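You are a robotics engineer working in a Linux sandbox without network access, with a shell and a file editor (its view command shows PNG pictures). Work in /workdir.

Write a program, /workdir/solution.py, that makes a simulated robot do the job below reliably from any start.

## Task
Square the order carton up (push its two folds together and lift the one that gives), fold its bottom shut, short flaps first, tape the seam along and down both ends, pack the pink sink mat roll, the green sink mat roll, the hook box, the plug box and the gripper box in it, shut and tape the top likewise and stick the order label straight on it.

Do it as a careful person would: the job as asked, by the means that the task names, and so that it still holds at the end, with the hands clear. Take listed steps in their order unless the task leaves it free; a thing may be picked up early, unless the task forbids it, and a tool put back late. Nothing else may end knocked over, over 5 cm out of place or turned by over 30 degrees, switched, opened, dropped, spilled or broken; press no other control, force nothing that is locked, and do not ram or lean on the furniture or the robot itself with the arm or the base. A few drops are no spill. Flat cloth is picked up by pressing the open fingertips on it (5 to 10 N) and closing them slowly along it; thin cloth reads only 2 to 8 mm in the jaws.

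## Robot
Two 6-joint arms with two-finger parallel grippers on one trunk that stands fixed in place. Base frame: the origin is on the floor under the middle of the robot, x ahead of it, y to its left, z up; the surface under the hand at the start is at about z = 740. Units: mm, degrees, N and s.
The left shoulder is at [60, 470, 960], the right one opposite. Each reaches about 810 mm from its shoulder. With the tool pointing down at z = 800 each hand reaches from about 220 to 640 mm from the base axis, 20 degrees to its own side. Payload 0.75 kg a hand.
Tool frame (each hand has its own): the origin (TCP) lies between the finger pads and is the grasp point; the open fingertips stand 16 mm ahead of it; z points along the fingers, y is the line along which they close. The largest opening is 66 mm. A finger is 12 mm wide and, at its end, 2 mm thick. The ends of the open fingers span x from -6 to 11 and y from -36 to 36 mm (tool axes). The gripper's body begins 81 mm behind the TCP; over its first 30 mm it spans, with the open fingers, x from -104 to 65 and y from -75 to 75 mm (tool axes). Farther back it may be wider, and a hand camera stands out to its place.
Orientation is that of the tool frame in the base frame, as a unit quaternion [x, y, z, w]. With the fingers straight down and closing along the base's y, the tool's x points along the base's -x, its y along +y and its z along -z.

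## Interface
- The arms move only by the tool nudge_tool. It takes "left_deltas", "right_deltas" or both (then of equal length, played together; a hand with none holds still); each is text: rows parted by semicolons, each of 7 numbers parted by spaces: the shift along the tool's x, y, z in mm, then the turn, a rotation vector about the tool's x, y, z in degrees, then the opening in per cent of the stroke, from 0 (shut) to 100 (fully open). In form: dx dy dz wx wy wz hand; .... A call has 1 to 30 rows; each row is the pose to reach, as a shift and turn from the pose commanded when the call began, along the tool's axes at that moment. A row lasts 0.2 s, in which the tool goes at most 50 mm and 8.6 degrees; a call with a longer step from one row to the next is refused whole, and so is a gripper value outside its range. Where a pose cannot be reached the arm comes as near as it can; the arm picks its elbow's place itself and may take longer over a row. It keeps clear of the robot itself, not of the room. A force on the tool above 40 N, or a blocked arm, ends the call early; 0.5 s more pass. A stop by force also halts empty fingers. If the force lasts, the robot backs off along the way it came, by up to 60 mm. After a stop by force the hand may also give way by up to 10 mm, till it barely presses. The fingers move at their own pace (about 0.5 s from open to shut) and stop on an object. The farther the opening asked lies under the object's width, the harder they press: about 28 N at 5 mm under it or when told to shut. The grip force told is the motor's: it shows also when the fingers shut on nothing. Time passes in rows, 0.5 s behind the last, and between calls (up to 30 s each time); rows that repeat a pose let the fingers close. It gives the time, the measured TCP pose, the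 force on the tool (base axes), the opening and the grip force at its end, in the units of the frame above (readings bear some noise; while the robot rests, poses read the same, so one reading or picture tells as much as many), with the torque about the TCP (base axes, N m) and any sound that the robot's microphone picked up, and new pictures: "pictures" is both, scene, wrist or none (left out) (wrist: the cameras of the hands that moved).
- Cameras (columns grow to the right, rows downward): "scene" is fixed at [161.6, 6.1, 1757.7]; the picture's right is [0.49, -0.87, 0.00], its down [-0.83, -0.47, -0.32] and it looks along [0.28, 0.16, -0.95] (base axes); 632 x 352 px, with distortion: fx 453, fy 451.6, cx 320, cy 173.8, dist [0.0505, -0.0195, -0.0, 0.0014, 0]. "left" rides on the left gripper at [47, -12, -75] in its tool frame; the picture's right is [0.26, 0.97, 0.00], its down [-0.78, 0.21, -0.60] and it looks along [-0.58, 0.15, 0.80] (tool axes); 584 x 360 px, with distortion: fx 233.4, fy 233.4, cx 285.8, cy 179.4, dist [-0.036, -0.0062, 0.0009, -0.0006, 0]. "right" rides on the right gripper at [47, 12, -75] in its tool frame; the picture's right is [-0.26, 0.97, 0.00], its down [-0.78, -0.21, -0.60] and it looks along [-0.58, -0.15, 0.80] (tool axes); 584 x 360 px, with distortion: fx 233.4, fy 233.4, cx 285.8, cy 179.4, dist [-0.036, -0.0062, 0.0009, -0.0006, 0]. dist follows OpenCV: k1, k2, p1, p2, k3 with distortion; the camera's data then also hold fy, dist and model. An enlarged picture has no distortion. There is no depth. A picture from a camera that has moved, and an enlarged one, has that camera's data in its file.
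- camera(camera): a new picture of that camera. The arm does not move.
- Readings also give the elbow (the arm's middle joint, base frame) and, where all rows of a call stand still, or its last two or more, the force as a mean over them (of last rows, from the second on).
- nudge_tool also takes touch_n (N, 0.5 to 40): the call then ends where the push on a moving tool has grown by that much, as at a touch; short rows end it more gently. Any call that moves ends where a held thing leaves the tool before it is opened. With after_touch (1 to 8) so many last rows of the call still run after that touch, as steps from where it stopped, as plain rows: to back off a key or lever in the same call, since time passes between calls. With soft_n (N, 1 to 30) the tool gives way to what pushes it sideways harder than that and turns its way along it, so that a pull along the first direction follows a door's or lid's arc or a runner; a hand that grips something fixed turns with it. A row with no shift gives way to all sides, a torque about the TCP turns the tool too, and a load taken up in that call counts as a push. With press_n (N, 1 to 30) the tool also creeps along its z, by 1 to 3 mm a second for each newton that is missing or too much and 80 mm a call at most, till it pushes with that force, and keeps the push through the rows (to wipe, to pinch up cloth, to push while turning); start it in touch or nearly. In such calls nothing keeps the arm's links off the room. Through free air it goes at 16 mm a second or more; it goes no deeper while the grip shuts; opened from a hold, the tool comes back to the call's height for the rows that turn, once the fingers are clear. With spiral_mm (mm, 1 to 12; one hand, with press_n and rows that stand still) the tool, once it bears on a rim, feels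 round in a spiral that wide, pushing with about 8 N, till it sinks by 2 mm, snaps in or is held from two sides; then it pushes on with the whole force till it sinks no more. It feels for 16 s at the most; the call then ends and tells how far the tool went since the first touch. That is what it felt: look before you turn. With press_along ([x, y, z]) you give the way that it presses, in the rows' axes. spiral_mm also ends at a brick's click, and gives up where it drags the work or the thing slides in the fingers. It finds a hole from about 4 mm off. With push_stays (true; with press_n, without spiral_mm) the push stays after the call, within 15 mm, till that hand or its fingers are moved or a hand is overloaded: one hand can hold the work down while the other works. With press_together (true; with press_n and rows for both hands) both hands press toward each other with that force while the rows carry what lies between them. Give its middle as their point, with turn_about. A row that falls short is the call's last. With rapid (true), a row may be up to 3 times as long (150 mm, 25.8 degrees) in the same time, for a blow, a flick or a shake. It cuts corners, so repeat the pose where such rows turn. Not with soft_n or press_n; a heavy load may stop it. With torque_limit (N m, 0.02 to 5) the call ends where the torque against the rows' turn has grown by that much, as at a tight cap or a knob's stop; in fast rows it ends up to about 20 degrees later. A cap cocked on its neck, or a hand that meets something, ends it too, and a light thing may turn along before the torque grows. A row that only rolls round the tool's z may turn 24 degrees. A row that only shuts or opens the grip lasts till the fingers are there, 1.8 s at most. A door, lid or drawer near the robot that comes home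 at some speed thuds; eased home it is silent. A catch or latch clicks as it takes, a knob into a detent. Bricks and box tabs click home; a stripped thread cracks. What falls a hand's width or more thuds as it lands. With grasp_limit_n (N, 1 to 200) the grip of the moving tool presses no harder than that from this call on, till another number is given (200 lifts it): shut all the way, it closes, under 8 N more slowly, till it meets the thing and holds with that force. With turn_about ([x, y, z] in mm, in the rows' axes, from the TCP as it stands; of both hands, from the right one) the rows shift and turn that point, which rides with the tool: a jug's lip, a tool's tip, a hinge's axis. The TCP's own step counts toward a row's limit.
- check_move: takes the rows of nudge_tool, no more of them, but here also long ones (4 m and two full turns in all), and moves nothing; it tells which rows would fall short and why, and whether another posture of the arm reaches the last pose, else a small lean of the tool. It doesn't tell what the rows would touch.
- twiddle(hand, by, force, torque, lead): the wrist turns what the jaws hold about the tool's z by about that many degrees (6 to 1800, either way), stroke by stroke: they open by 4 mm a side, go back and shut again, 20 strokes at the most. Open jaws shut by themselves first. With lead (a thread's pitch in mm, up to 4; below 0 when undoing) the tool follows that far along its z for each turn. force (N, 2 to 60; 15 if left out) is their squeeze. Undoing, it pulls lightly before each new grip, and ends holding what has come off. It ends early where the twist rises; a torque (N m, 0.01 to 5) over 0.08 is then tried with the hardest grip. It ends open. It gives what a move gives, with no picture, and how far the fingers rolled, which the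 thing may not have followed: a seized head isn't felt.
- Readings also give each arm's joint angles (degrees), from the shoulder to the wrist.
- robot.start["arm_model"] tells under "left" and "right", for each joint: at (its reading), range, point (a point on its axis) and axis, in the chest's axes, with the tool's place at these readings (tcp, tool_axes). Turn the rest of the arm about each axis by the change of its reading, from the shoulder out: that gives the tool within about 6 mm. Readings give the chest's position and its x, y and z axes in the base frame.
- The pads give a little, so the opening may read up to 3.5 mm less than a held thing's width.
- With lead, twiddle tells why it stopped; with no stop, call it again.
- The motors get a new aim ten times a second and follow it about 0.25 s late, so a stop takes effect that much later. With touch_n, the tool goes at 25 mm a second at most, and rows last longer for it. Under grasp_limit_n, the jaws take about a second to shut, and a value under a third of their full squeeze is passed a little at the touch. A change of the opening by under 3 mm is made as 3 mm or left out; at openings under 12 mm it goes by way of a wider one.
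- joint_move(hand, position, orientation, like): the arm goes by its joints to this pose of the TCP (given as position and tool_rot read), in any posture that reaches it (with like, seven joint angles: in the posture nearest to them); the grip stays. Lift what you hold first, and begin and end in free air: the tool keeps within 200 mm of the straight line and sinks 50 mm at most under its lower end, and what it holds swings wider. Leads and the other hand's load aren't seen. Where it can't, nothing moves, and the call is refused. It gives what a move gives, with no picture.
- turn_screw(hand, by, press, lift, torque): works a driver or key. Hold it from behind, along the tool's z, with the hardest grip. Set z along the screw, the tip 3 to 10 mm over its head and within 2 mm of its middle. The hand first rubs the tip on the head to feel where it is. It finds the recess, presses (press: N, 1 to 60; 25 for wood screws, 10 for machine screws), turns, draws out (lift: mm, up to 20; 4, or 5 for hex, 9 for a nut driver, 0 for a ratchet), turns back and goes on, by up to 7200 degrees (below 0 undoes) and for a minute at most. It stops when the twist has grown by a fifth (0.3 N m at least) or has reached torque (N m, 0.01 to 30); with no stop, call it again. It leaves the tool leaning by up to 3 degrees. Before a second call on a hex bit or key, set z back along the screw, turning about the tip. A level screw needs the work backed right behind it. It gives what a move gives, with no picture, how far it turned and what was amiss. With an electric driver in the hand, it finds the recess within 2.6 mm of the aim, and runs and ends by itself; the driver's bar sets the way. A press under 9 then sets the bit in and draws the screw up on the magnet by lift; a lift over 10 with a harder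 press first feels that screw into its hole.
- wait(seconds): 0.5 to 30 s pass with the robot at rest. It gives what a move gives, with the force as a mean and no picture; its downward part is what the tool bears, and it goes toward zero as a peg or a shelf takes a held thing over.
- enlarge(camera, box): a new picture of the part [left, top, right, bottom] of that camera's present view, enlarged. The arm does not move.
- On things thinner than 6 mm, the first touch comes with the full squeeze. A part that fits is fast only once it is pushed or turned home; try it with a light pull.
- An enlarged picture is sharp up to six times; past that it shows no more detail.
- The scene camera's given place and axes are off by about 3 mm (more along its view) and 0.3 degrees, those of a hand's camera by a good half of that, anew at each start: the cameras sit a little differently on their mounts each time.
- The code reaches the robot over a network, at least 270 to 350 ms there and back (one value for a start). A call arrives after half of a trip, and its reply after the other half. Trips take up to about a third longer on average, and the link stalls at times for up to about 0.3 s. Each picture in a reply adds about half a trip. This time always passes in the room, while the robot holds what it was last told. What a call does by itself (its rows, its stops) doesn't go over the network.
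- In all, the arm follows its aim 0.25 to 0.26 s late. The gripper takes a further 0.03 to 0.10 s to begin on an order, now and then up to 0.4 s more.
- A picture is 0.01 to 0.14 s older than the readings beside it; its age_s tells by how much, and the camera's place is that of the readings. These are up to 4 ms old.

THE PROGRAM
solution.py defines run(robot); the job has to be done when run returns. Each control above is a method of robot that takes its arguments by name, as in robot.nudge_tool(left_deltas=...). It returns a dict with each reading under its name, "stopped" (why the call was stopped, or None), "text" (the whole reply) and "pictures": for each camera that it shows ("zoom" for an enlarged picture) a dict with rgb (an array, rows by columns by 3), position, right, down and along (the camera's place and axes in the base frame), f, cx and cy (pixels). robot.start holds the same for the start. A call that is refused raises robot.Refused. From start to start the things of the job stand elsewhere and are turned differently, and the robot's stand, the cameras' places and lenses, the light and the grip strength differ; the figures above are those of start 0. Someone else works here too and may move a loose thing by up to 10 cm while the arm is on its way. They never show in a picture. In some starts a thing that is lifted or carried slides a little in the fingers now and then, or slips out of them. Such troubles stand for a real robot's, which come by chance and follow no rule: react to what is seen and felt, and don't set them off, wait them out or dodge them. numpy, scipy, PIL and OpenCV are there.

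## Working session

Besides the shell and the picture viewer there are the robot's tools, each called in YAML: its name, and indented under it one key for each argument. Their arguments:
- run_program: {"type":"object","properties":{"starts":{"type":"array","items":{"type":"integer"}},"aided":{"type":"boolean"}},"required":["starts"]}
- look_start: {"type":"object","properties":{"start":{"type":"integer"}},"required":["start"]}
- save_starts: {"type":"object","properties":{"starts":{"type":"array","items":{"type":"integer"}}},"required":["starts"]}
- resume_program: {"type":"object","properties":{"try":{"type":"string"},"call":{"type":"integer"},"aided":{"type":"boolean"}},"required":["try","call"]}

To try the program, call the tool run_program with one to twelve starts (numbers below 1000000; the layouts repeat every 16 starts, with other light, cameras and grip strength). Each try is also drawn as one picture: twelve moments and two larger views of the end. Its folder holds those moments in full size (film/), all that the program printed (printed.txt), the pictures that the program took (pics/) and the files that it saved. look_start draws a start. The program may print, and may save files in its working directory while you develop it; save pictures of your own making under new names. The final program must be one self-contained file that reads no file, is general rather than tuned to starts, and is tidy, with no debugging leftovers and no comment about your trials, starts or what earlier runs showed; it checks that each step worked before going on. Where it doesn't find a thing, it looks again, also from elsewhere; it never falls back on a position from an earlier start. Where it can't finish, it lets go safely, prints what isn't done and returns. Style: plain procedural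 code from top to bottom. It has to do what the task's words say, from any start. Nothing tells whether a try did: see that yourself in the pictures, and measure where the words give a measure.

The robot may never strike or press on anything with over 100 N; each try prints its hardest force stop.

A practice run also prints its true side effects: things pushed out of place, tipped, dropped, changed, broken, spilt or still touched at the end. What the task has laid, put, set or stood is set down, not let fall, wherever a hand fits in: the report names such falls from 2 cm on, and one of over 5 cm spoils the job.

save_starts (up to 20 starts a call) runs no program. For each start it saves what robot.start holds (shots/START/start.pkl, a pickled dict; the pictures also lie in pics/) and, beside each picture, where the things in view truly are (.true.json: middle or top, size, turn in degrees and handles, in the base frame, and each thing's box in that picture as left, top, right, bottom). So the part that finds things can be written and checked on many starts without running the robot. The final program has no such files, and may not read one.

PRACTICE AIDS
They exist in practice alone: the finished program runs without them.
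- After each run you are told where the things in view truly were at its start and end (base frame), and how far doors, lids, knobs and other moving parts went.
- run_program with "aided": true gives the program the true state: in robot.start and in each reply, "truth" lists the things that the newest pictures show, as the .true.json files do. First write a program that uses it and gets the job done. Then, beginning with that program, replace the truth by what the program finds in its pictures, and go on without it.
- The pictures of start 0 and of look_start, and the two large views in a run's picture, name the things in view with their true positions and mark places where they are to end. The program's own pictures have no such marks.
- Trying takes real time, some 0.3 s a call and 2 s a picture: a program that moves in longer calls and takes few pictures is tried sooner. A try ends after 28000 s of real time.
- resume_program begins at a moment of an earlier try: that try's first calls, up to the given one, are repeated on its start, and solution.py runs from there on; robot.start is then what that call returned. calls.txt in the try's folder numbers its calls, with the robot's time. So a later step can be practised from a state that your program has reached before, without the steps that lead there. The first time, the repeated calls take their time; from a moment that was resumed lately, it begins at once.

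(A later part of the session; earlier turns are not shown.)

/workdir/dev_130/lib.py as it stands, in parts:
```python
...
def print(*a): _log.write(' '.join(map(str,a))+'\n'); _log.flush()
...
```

View /tmp/ends.png

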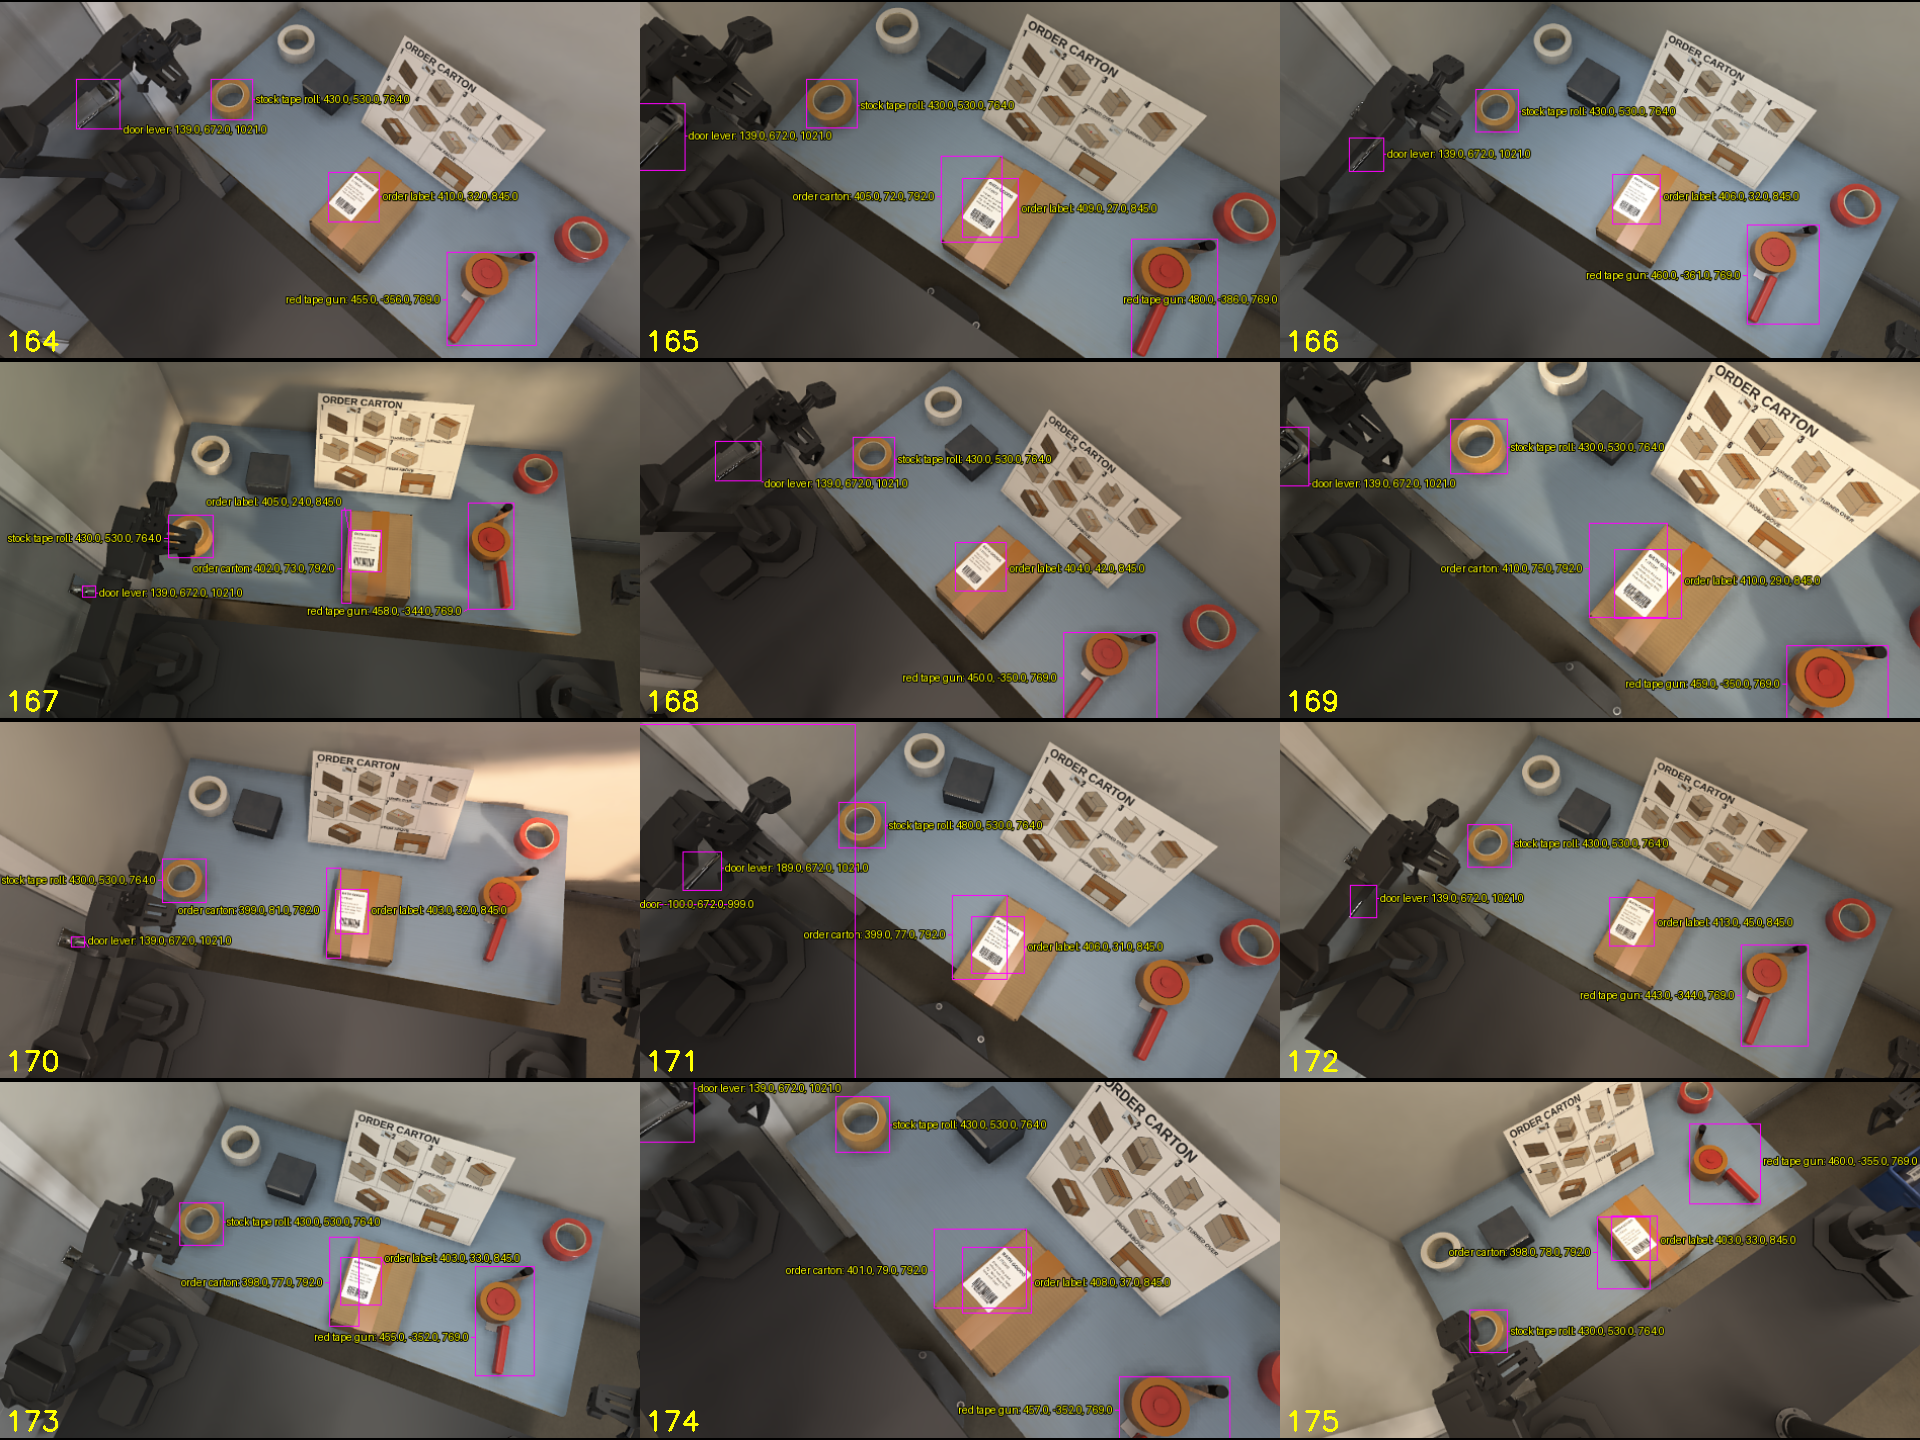

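View /tmp/walls.png

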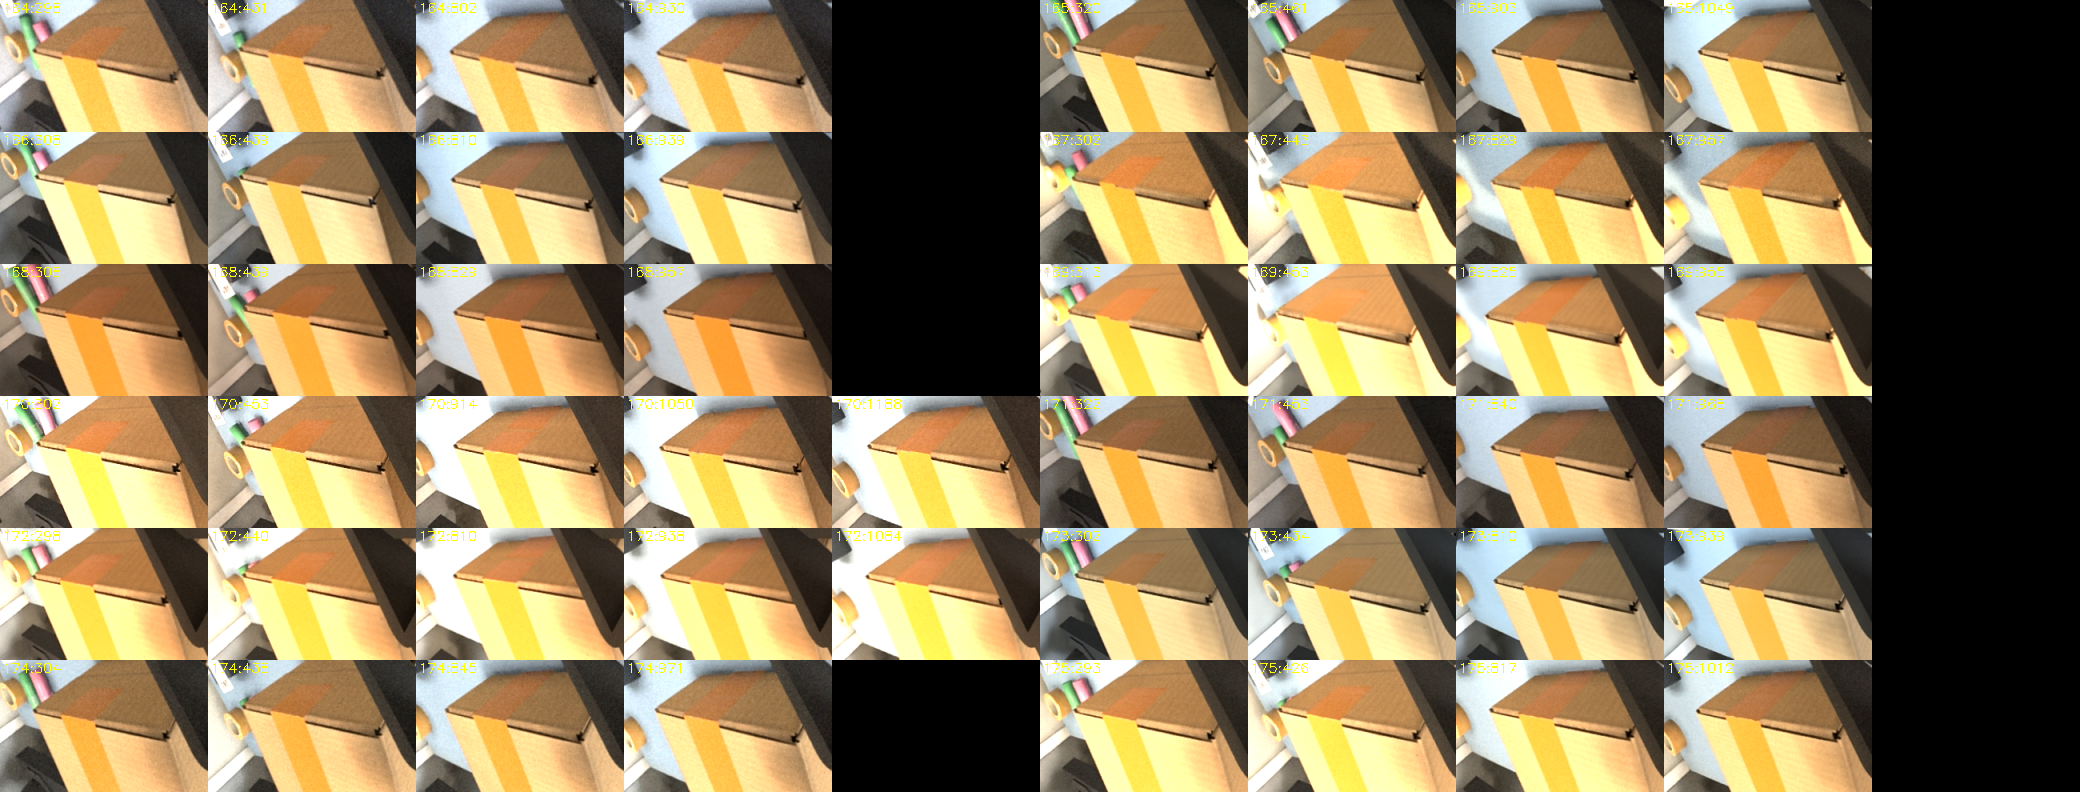

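```bash
cd /workdir && cat > /tmp/seq.py <<'E'
import glob,os,cv2,sys,numpy as np
ims=[]
for spec in sys.argv[1:]:
    k,a,b=spec.split(':')
    fs=sorted(glob.glob(f'runs/130_start{k}/pics/*_zoom.png'),key=lambda f:int(os.path.basename(f).split('_')[0]))
    for f in fs:
        n=int(os.path.basename(f).split('_')[0])
        if int(a)<=n<=int(b):
            im=cv2.resize(cv2.imread(f),(200,112),interpolation=cv2.INTER_AREA)
            cv2.putText(im,f'{k}:{n}',(2,12),0,0.42,(0,255,255),1); ims.append(im)
while len(ims)%10: ims.append(np.zeros_like(ims[0]))
cv2.imwrite('/tmp/z.png',np.vstack([np.hstack(ims[i:i+10]) for i in range(0,len(ims),10)])); print(len(ims))
E
python3 /tmp/seq.py 175:817:1012 170:640:914 165:660:903
python3 - <<'E'
import glob,os,cv2,numpy as np
out=[]
for k in range(164,176):
    best=None
    for f in glob.glob(f'/workdir/runs/130_start{k}/pics/*_zoom.png'):
        n=int(os.path.basename(f).split('_')[0])
        if not 560<n<800: continue
        im=cv2.imread(f); h=cv2.cvtColor(im,cv2.COLOR_BGR2HSV)
        c=h[60:-60,170:-170]
        green=((c[...,0]>40)&(c[...,0]<75)&(c[...,1]>80)).sum()
        if green>250 and (best is None or n>best[0]): best=n,im
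    im=cv2.resize(best[1][:,110:-110],(320,273),interpolation=cv2.INTER_AREA) if best else np.zeros((273,320,3),np.uint8)
    cv2.putText(im,f'{k}:{best and best[0]}',(2,14),0,0.5,(0,255,255),1); out.append(im)
cv2.imwrite('/tmp/p.png',np.vstack([np.hstack(out[:6]),np.hstack(out[6:])]))
E
```

```text
70
```

View /tmp/z.png

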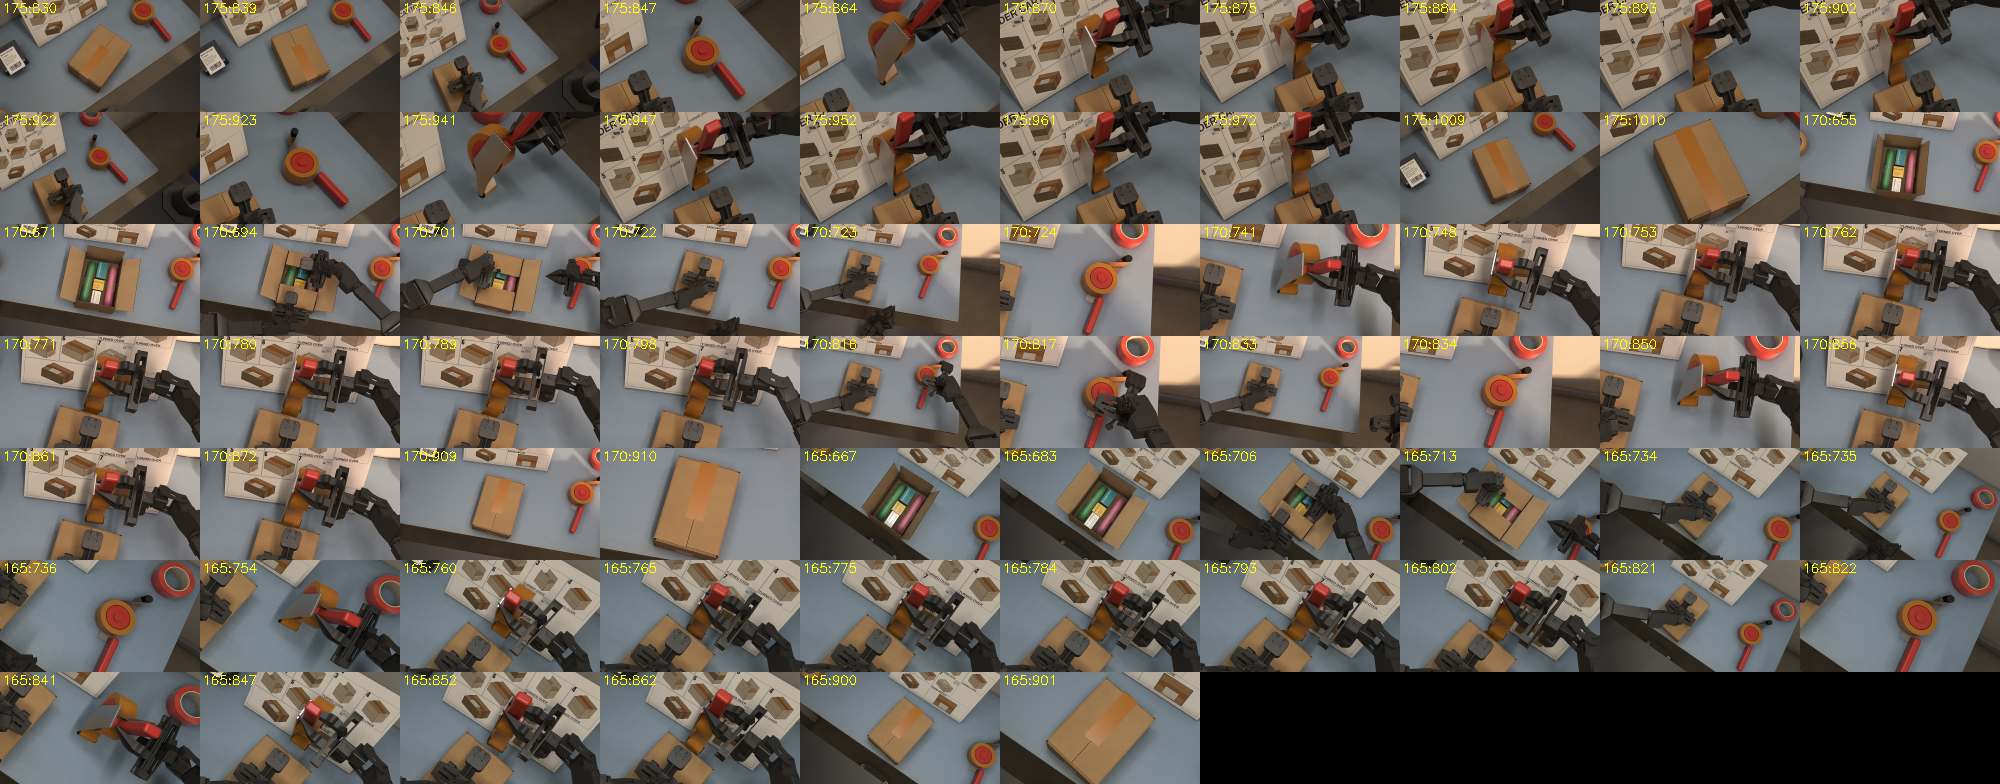

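View /tmp/p.png

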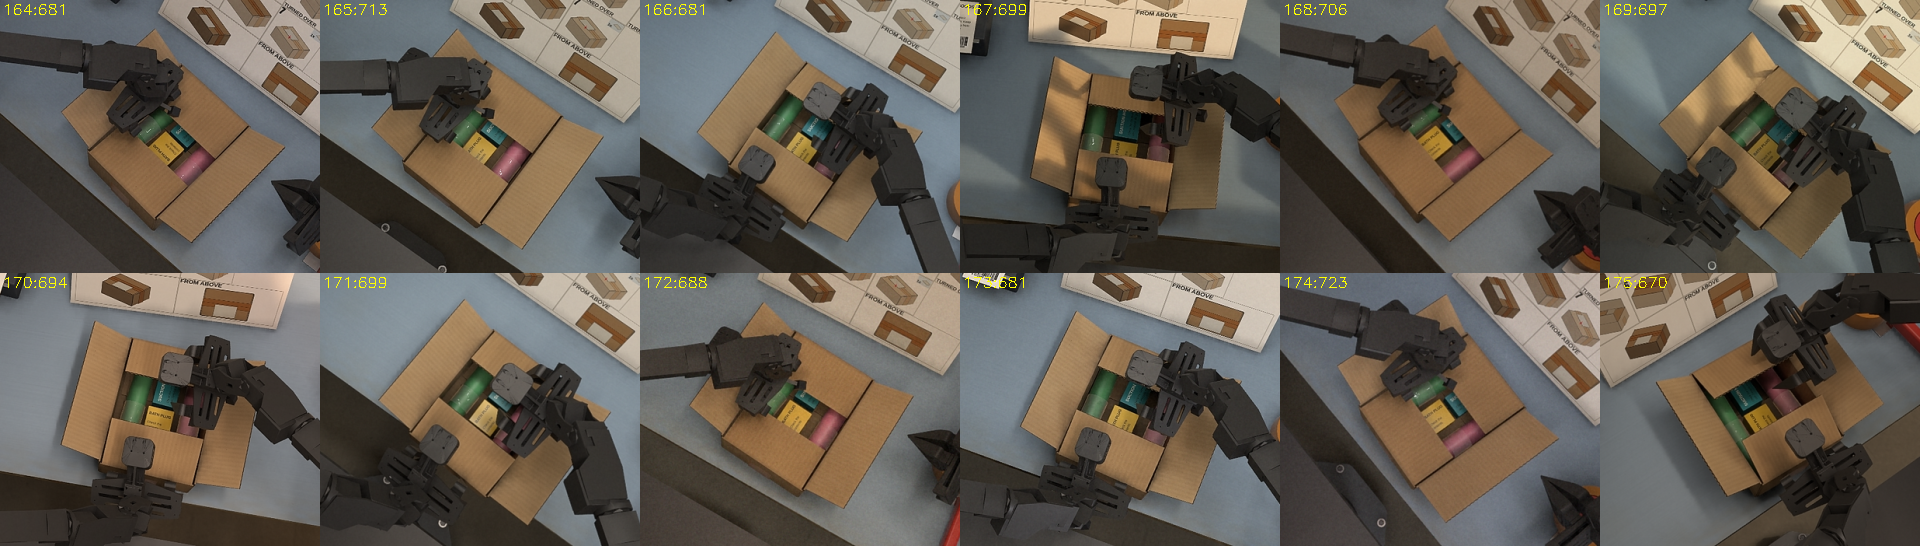

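```bash
cd /workdir && python3 - <<'E'
import glob,os,cv2,numpy as np
last=dict(zip(range(164,176),(681,713,681,699,706,697,694,699,688,681,723,670)))
out=[]
for k,l in last.items():
    fs=sorted(glob.glob(f'/workdir/runs/130_start{k}/pics/*_zoom.png'),key=lambda f:int(os.path.basename(f).split('_')[0]))
    f=[f for f in fs if int(os.path.basename(f).split('_')[0])<l-15][-1]
    im=cv2.imread(f); im=cv2.resize(im[40:-40,160:-160],(300,260),interpolation=cv2.INTER_AREA)
    cv2.putText(im,f'{k}:{os.path.basename(f)[:3]}',(2,14),0,0.5,(0,255,255),1); out.append(im)
cv2.imwrite('/tmp/p.png',np.vstack([np.hstack(out[:6]),np.hstack(out[6:])]))
E
python3 /tmp/seq.py 174:470:680; grep -n wait runs/130_start174/calls.txt runs/130_start173/calls.txt | cut -d/ -f2- | tr '\n' ';'; grep -n "wait(" dev/pack.py dev/tape.py dev/label.py dev/close.py
```

```text
30
130_start174/calls.txt:454:454 897.5 s wait;130_start174/calls.txt:484:484 954.0 s wait;130_start174/calls.txt:514:514 1014.0 s wait;130_start174/calls.txt:549:549 1084.2 s wait;130_start174/calls.txt:577:577 1134.0 s wait;130_start174/calls.txt:605:605 1184.1 s wait;130_start173/calls.txt:452:452 873.3 s wait;130_start173/calls.txt:484:484 930.5 s wait;130_start173/calls.txt:514:514 988.0 s wait;130_start173/calls.txt:542:542 1035.9 s wait;130_start173/calls.txt:571:571 1091.7 s wait;dev/pack.py:103:    wait(1)
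```

View /tmp/p.png

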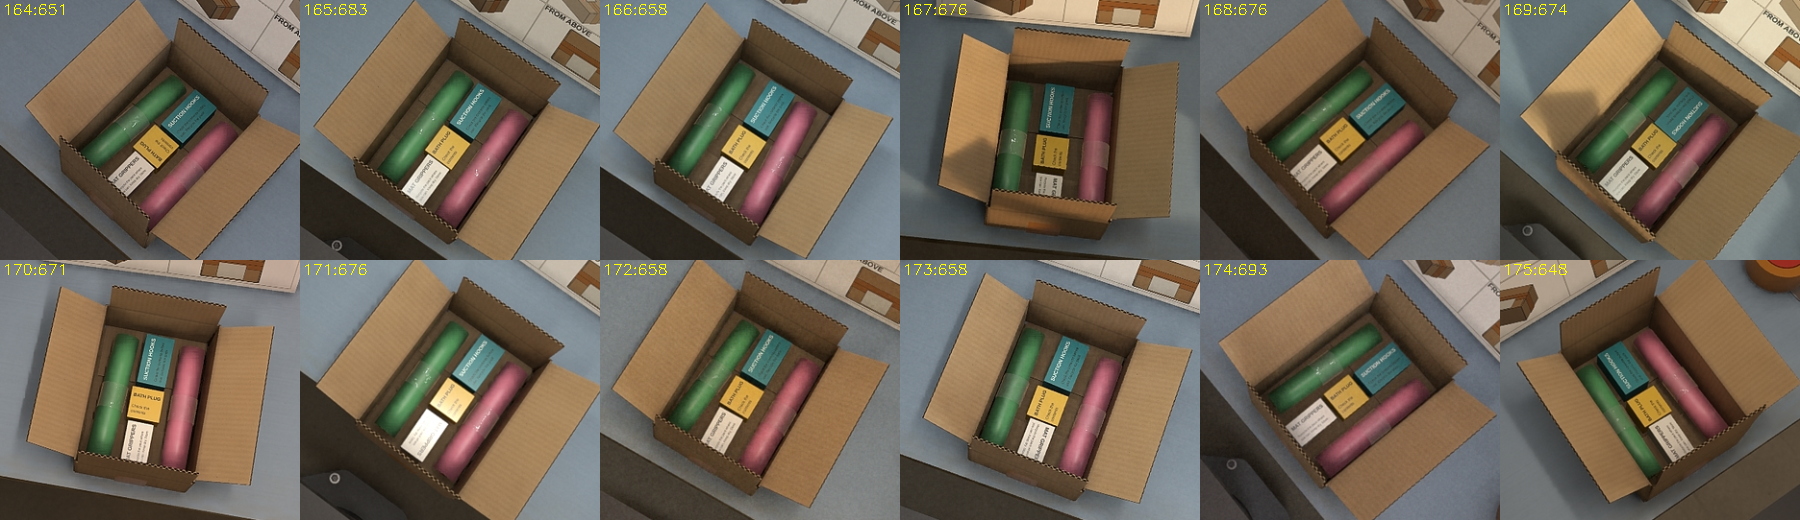

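View /tmp/z.png

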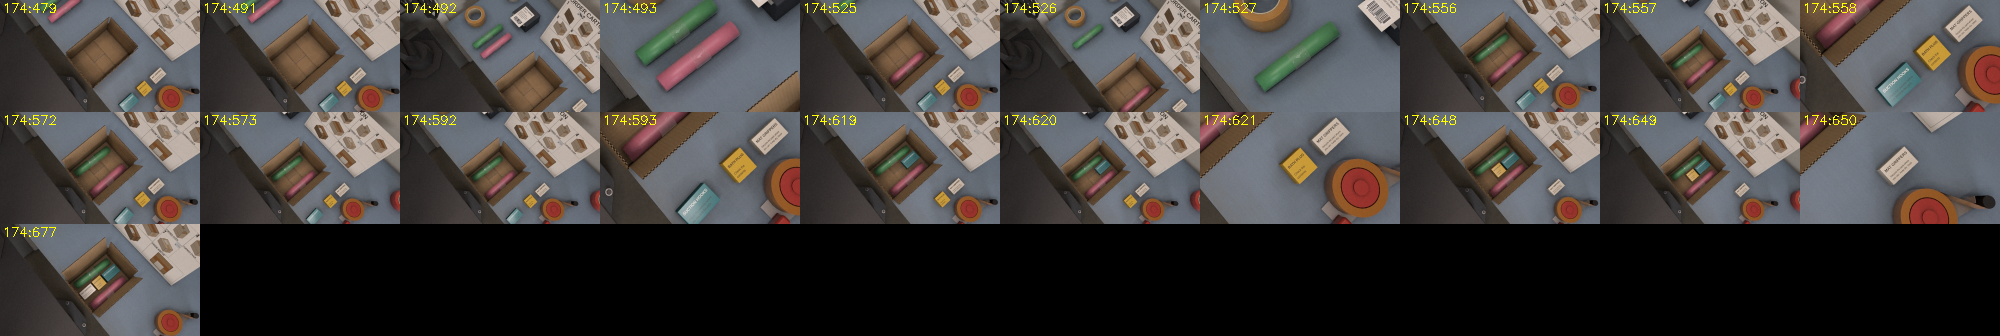

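```bash
cd /workdir && cmp solution.py final_130.py && grep -n "print(\|^import\|^from" solution.py; grep -nE "\b(T|ck|LOOK|WALL|SEEN)\(|[^_a-z]open\(|truth|pickle|imwrite|trial|TODO" solution.py; wc -l solution.py
```

```text
6:import contextlib
7:import re
9:import cv2
10:import numpy as np
11:from scipy.spatial.transform import Rotation
1738:            print(f'The tape gun is not back in its place, as {trouble}.')
2035:            print(f'Stopped, as {trouble}. Not done: ' + '; '.join(left for left, _ in steps[k:]) + '.')
2039:        print(f'Done: {name}.')
2039 solution.py
```

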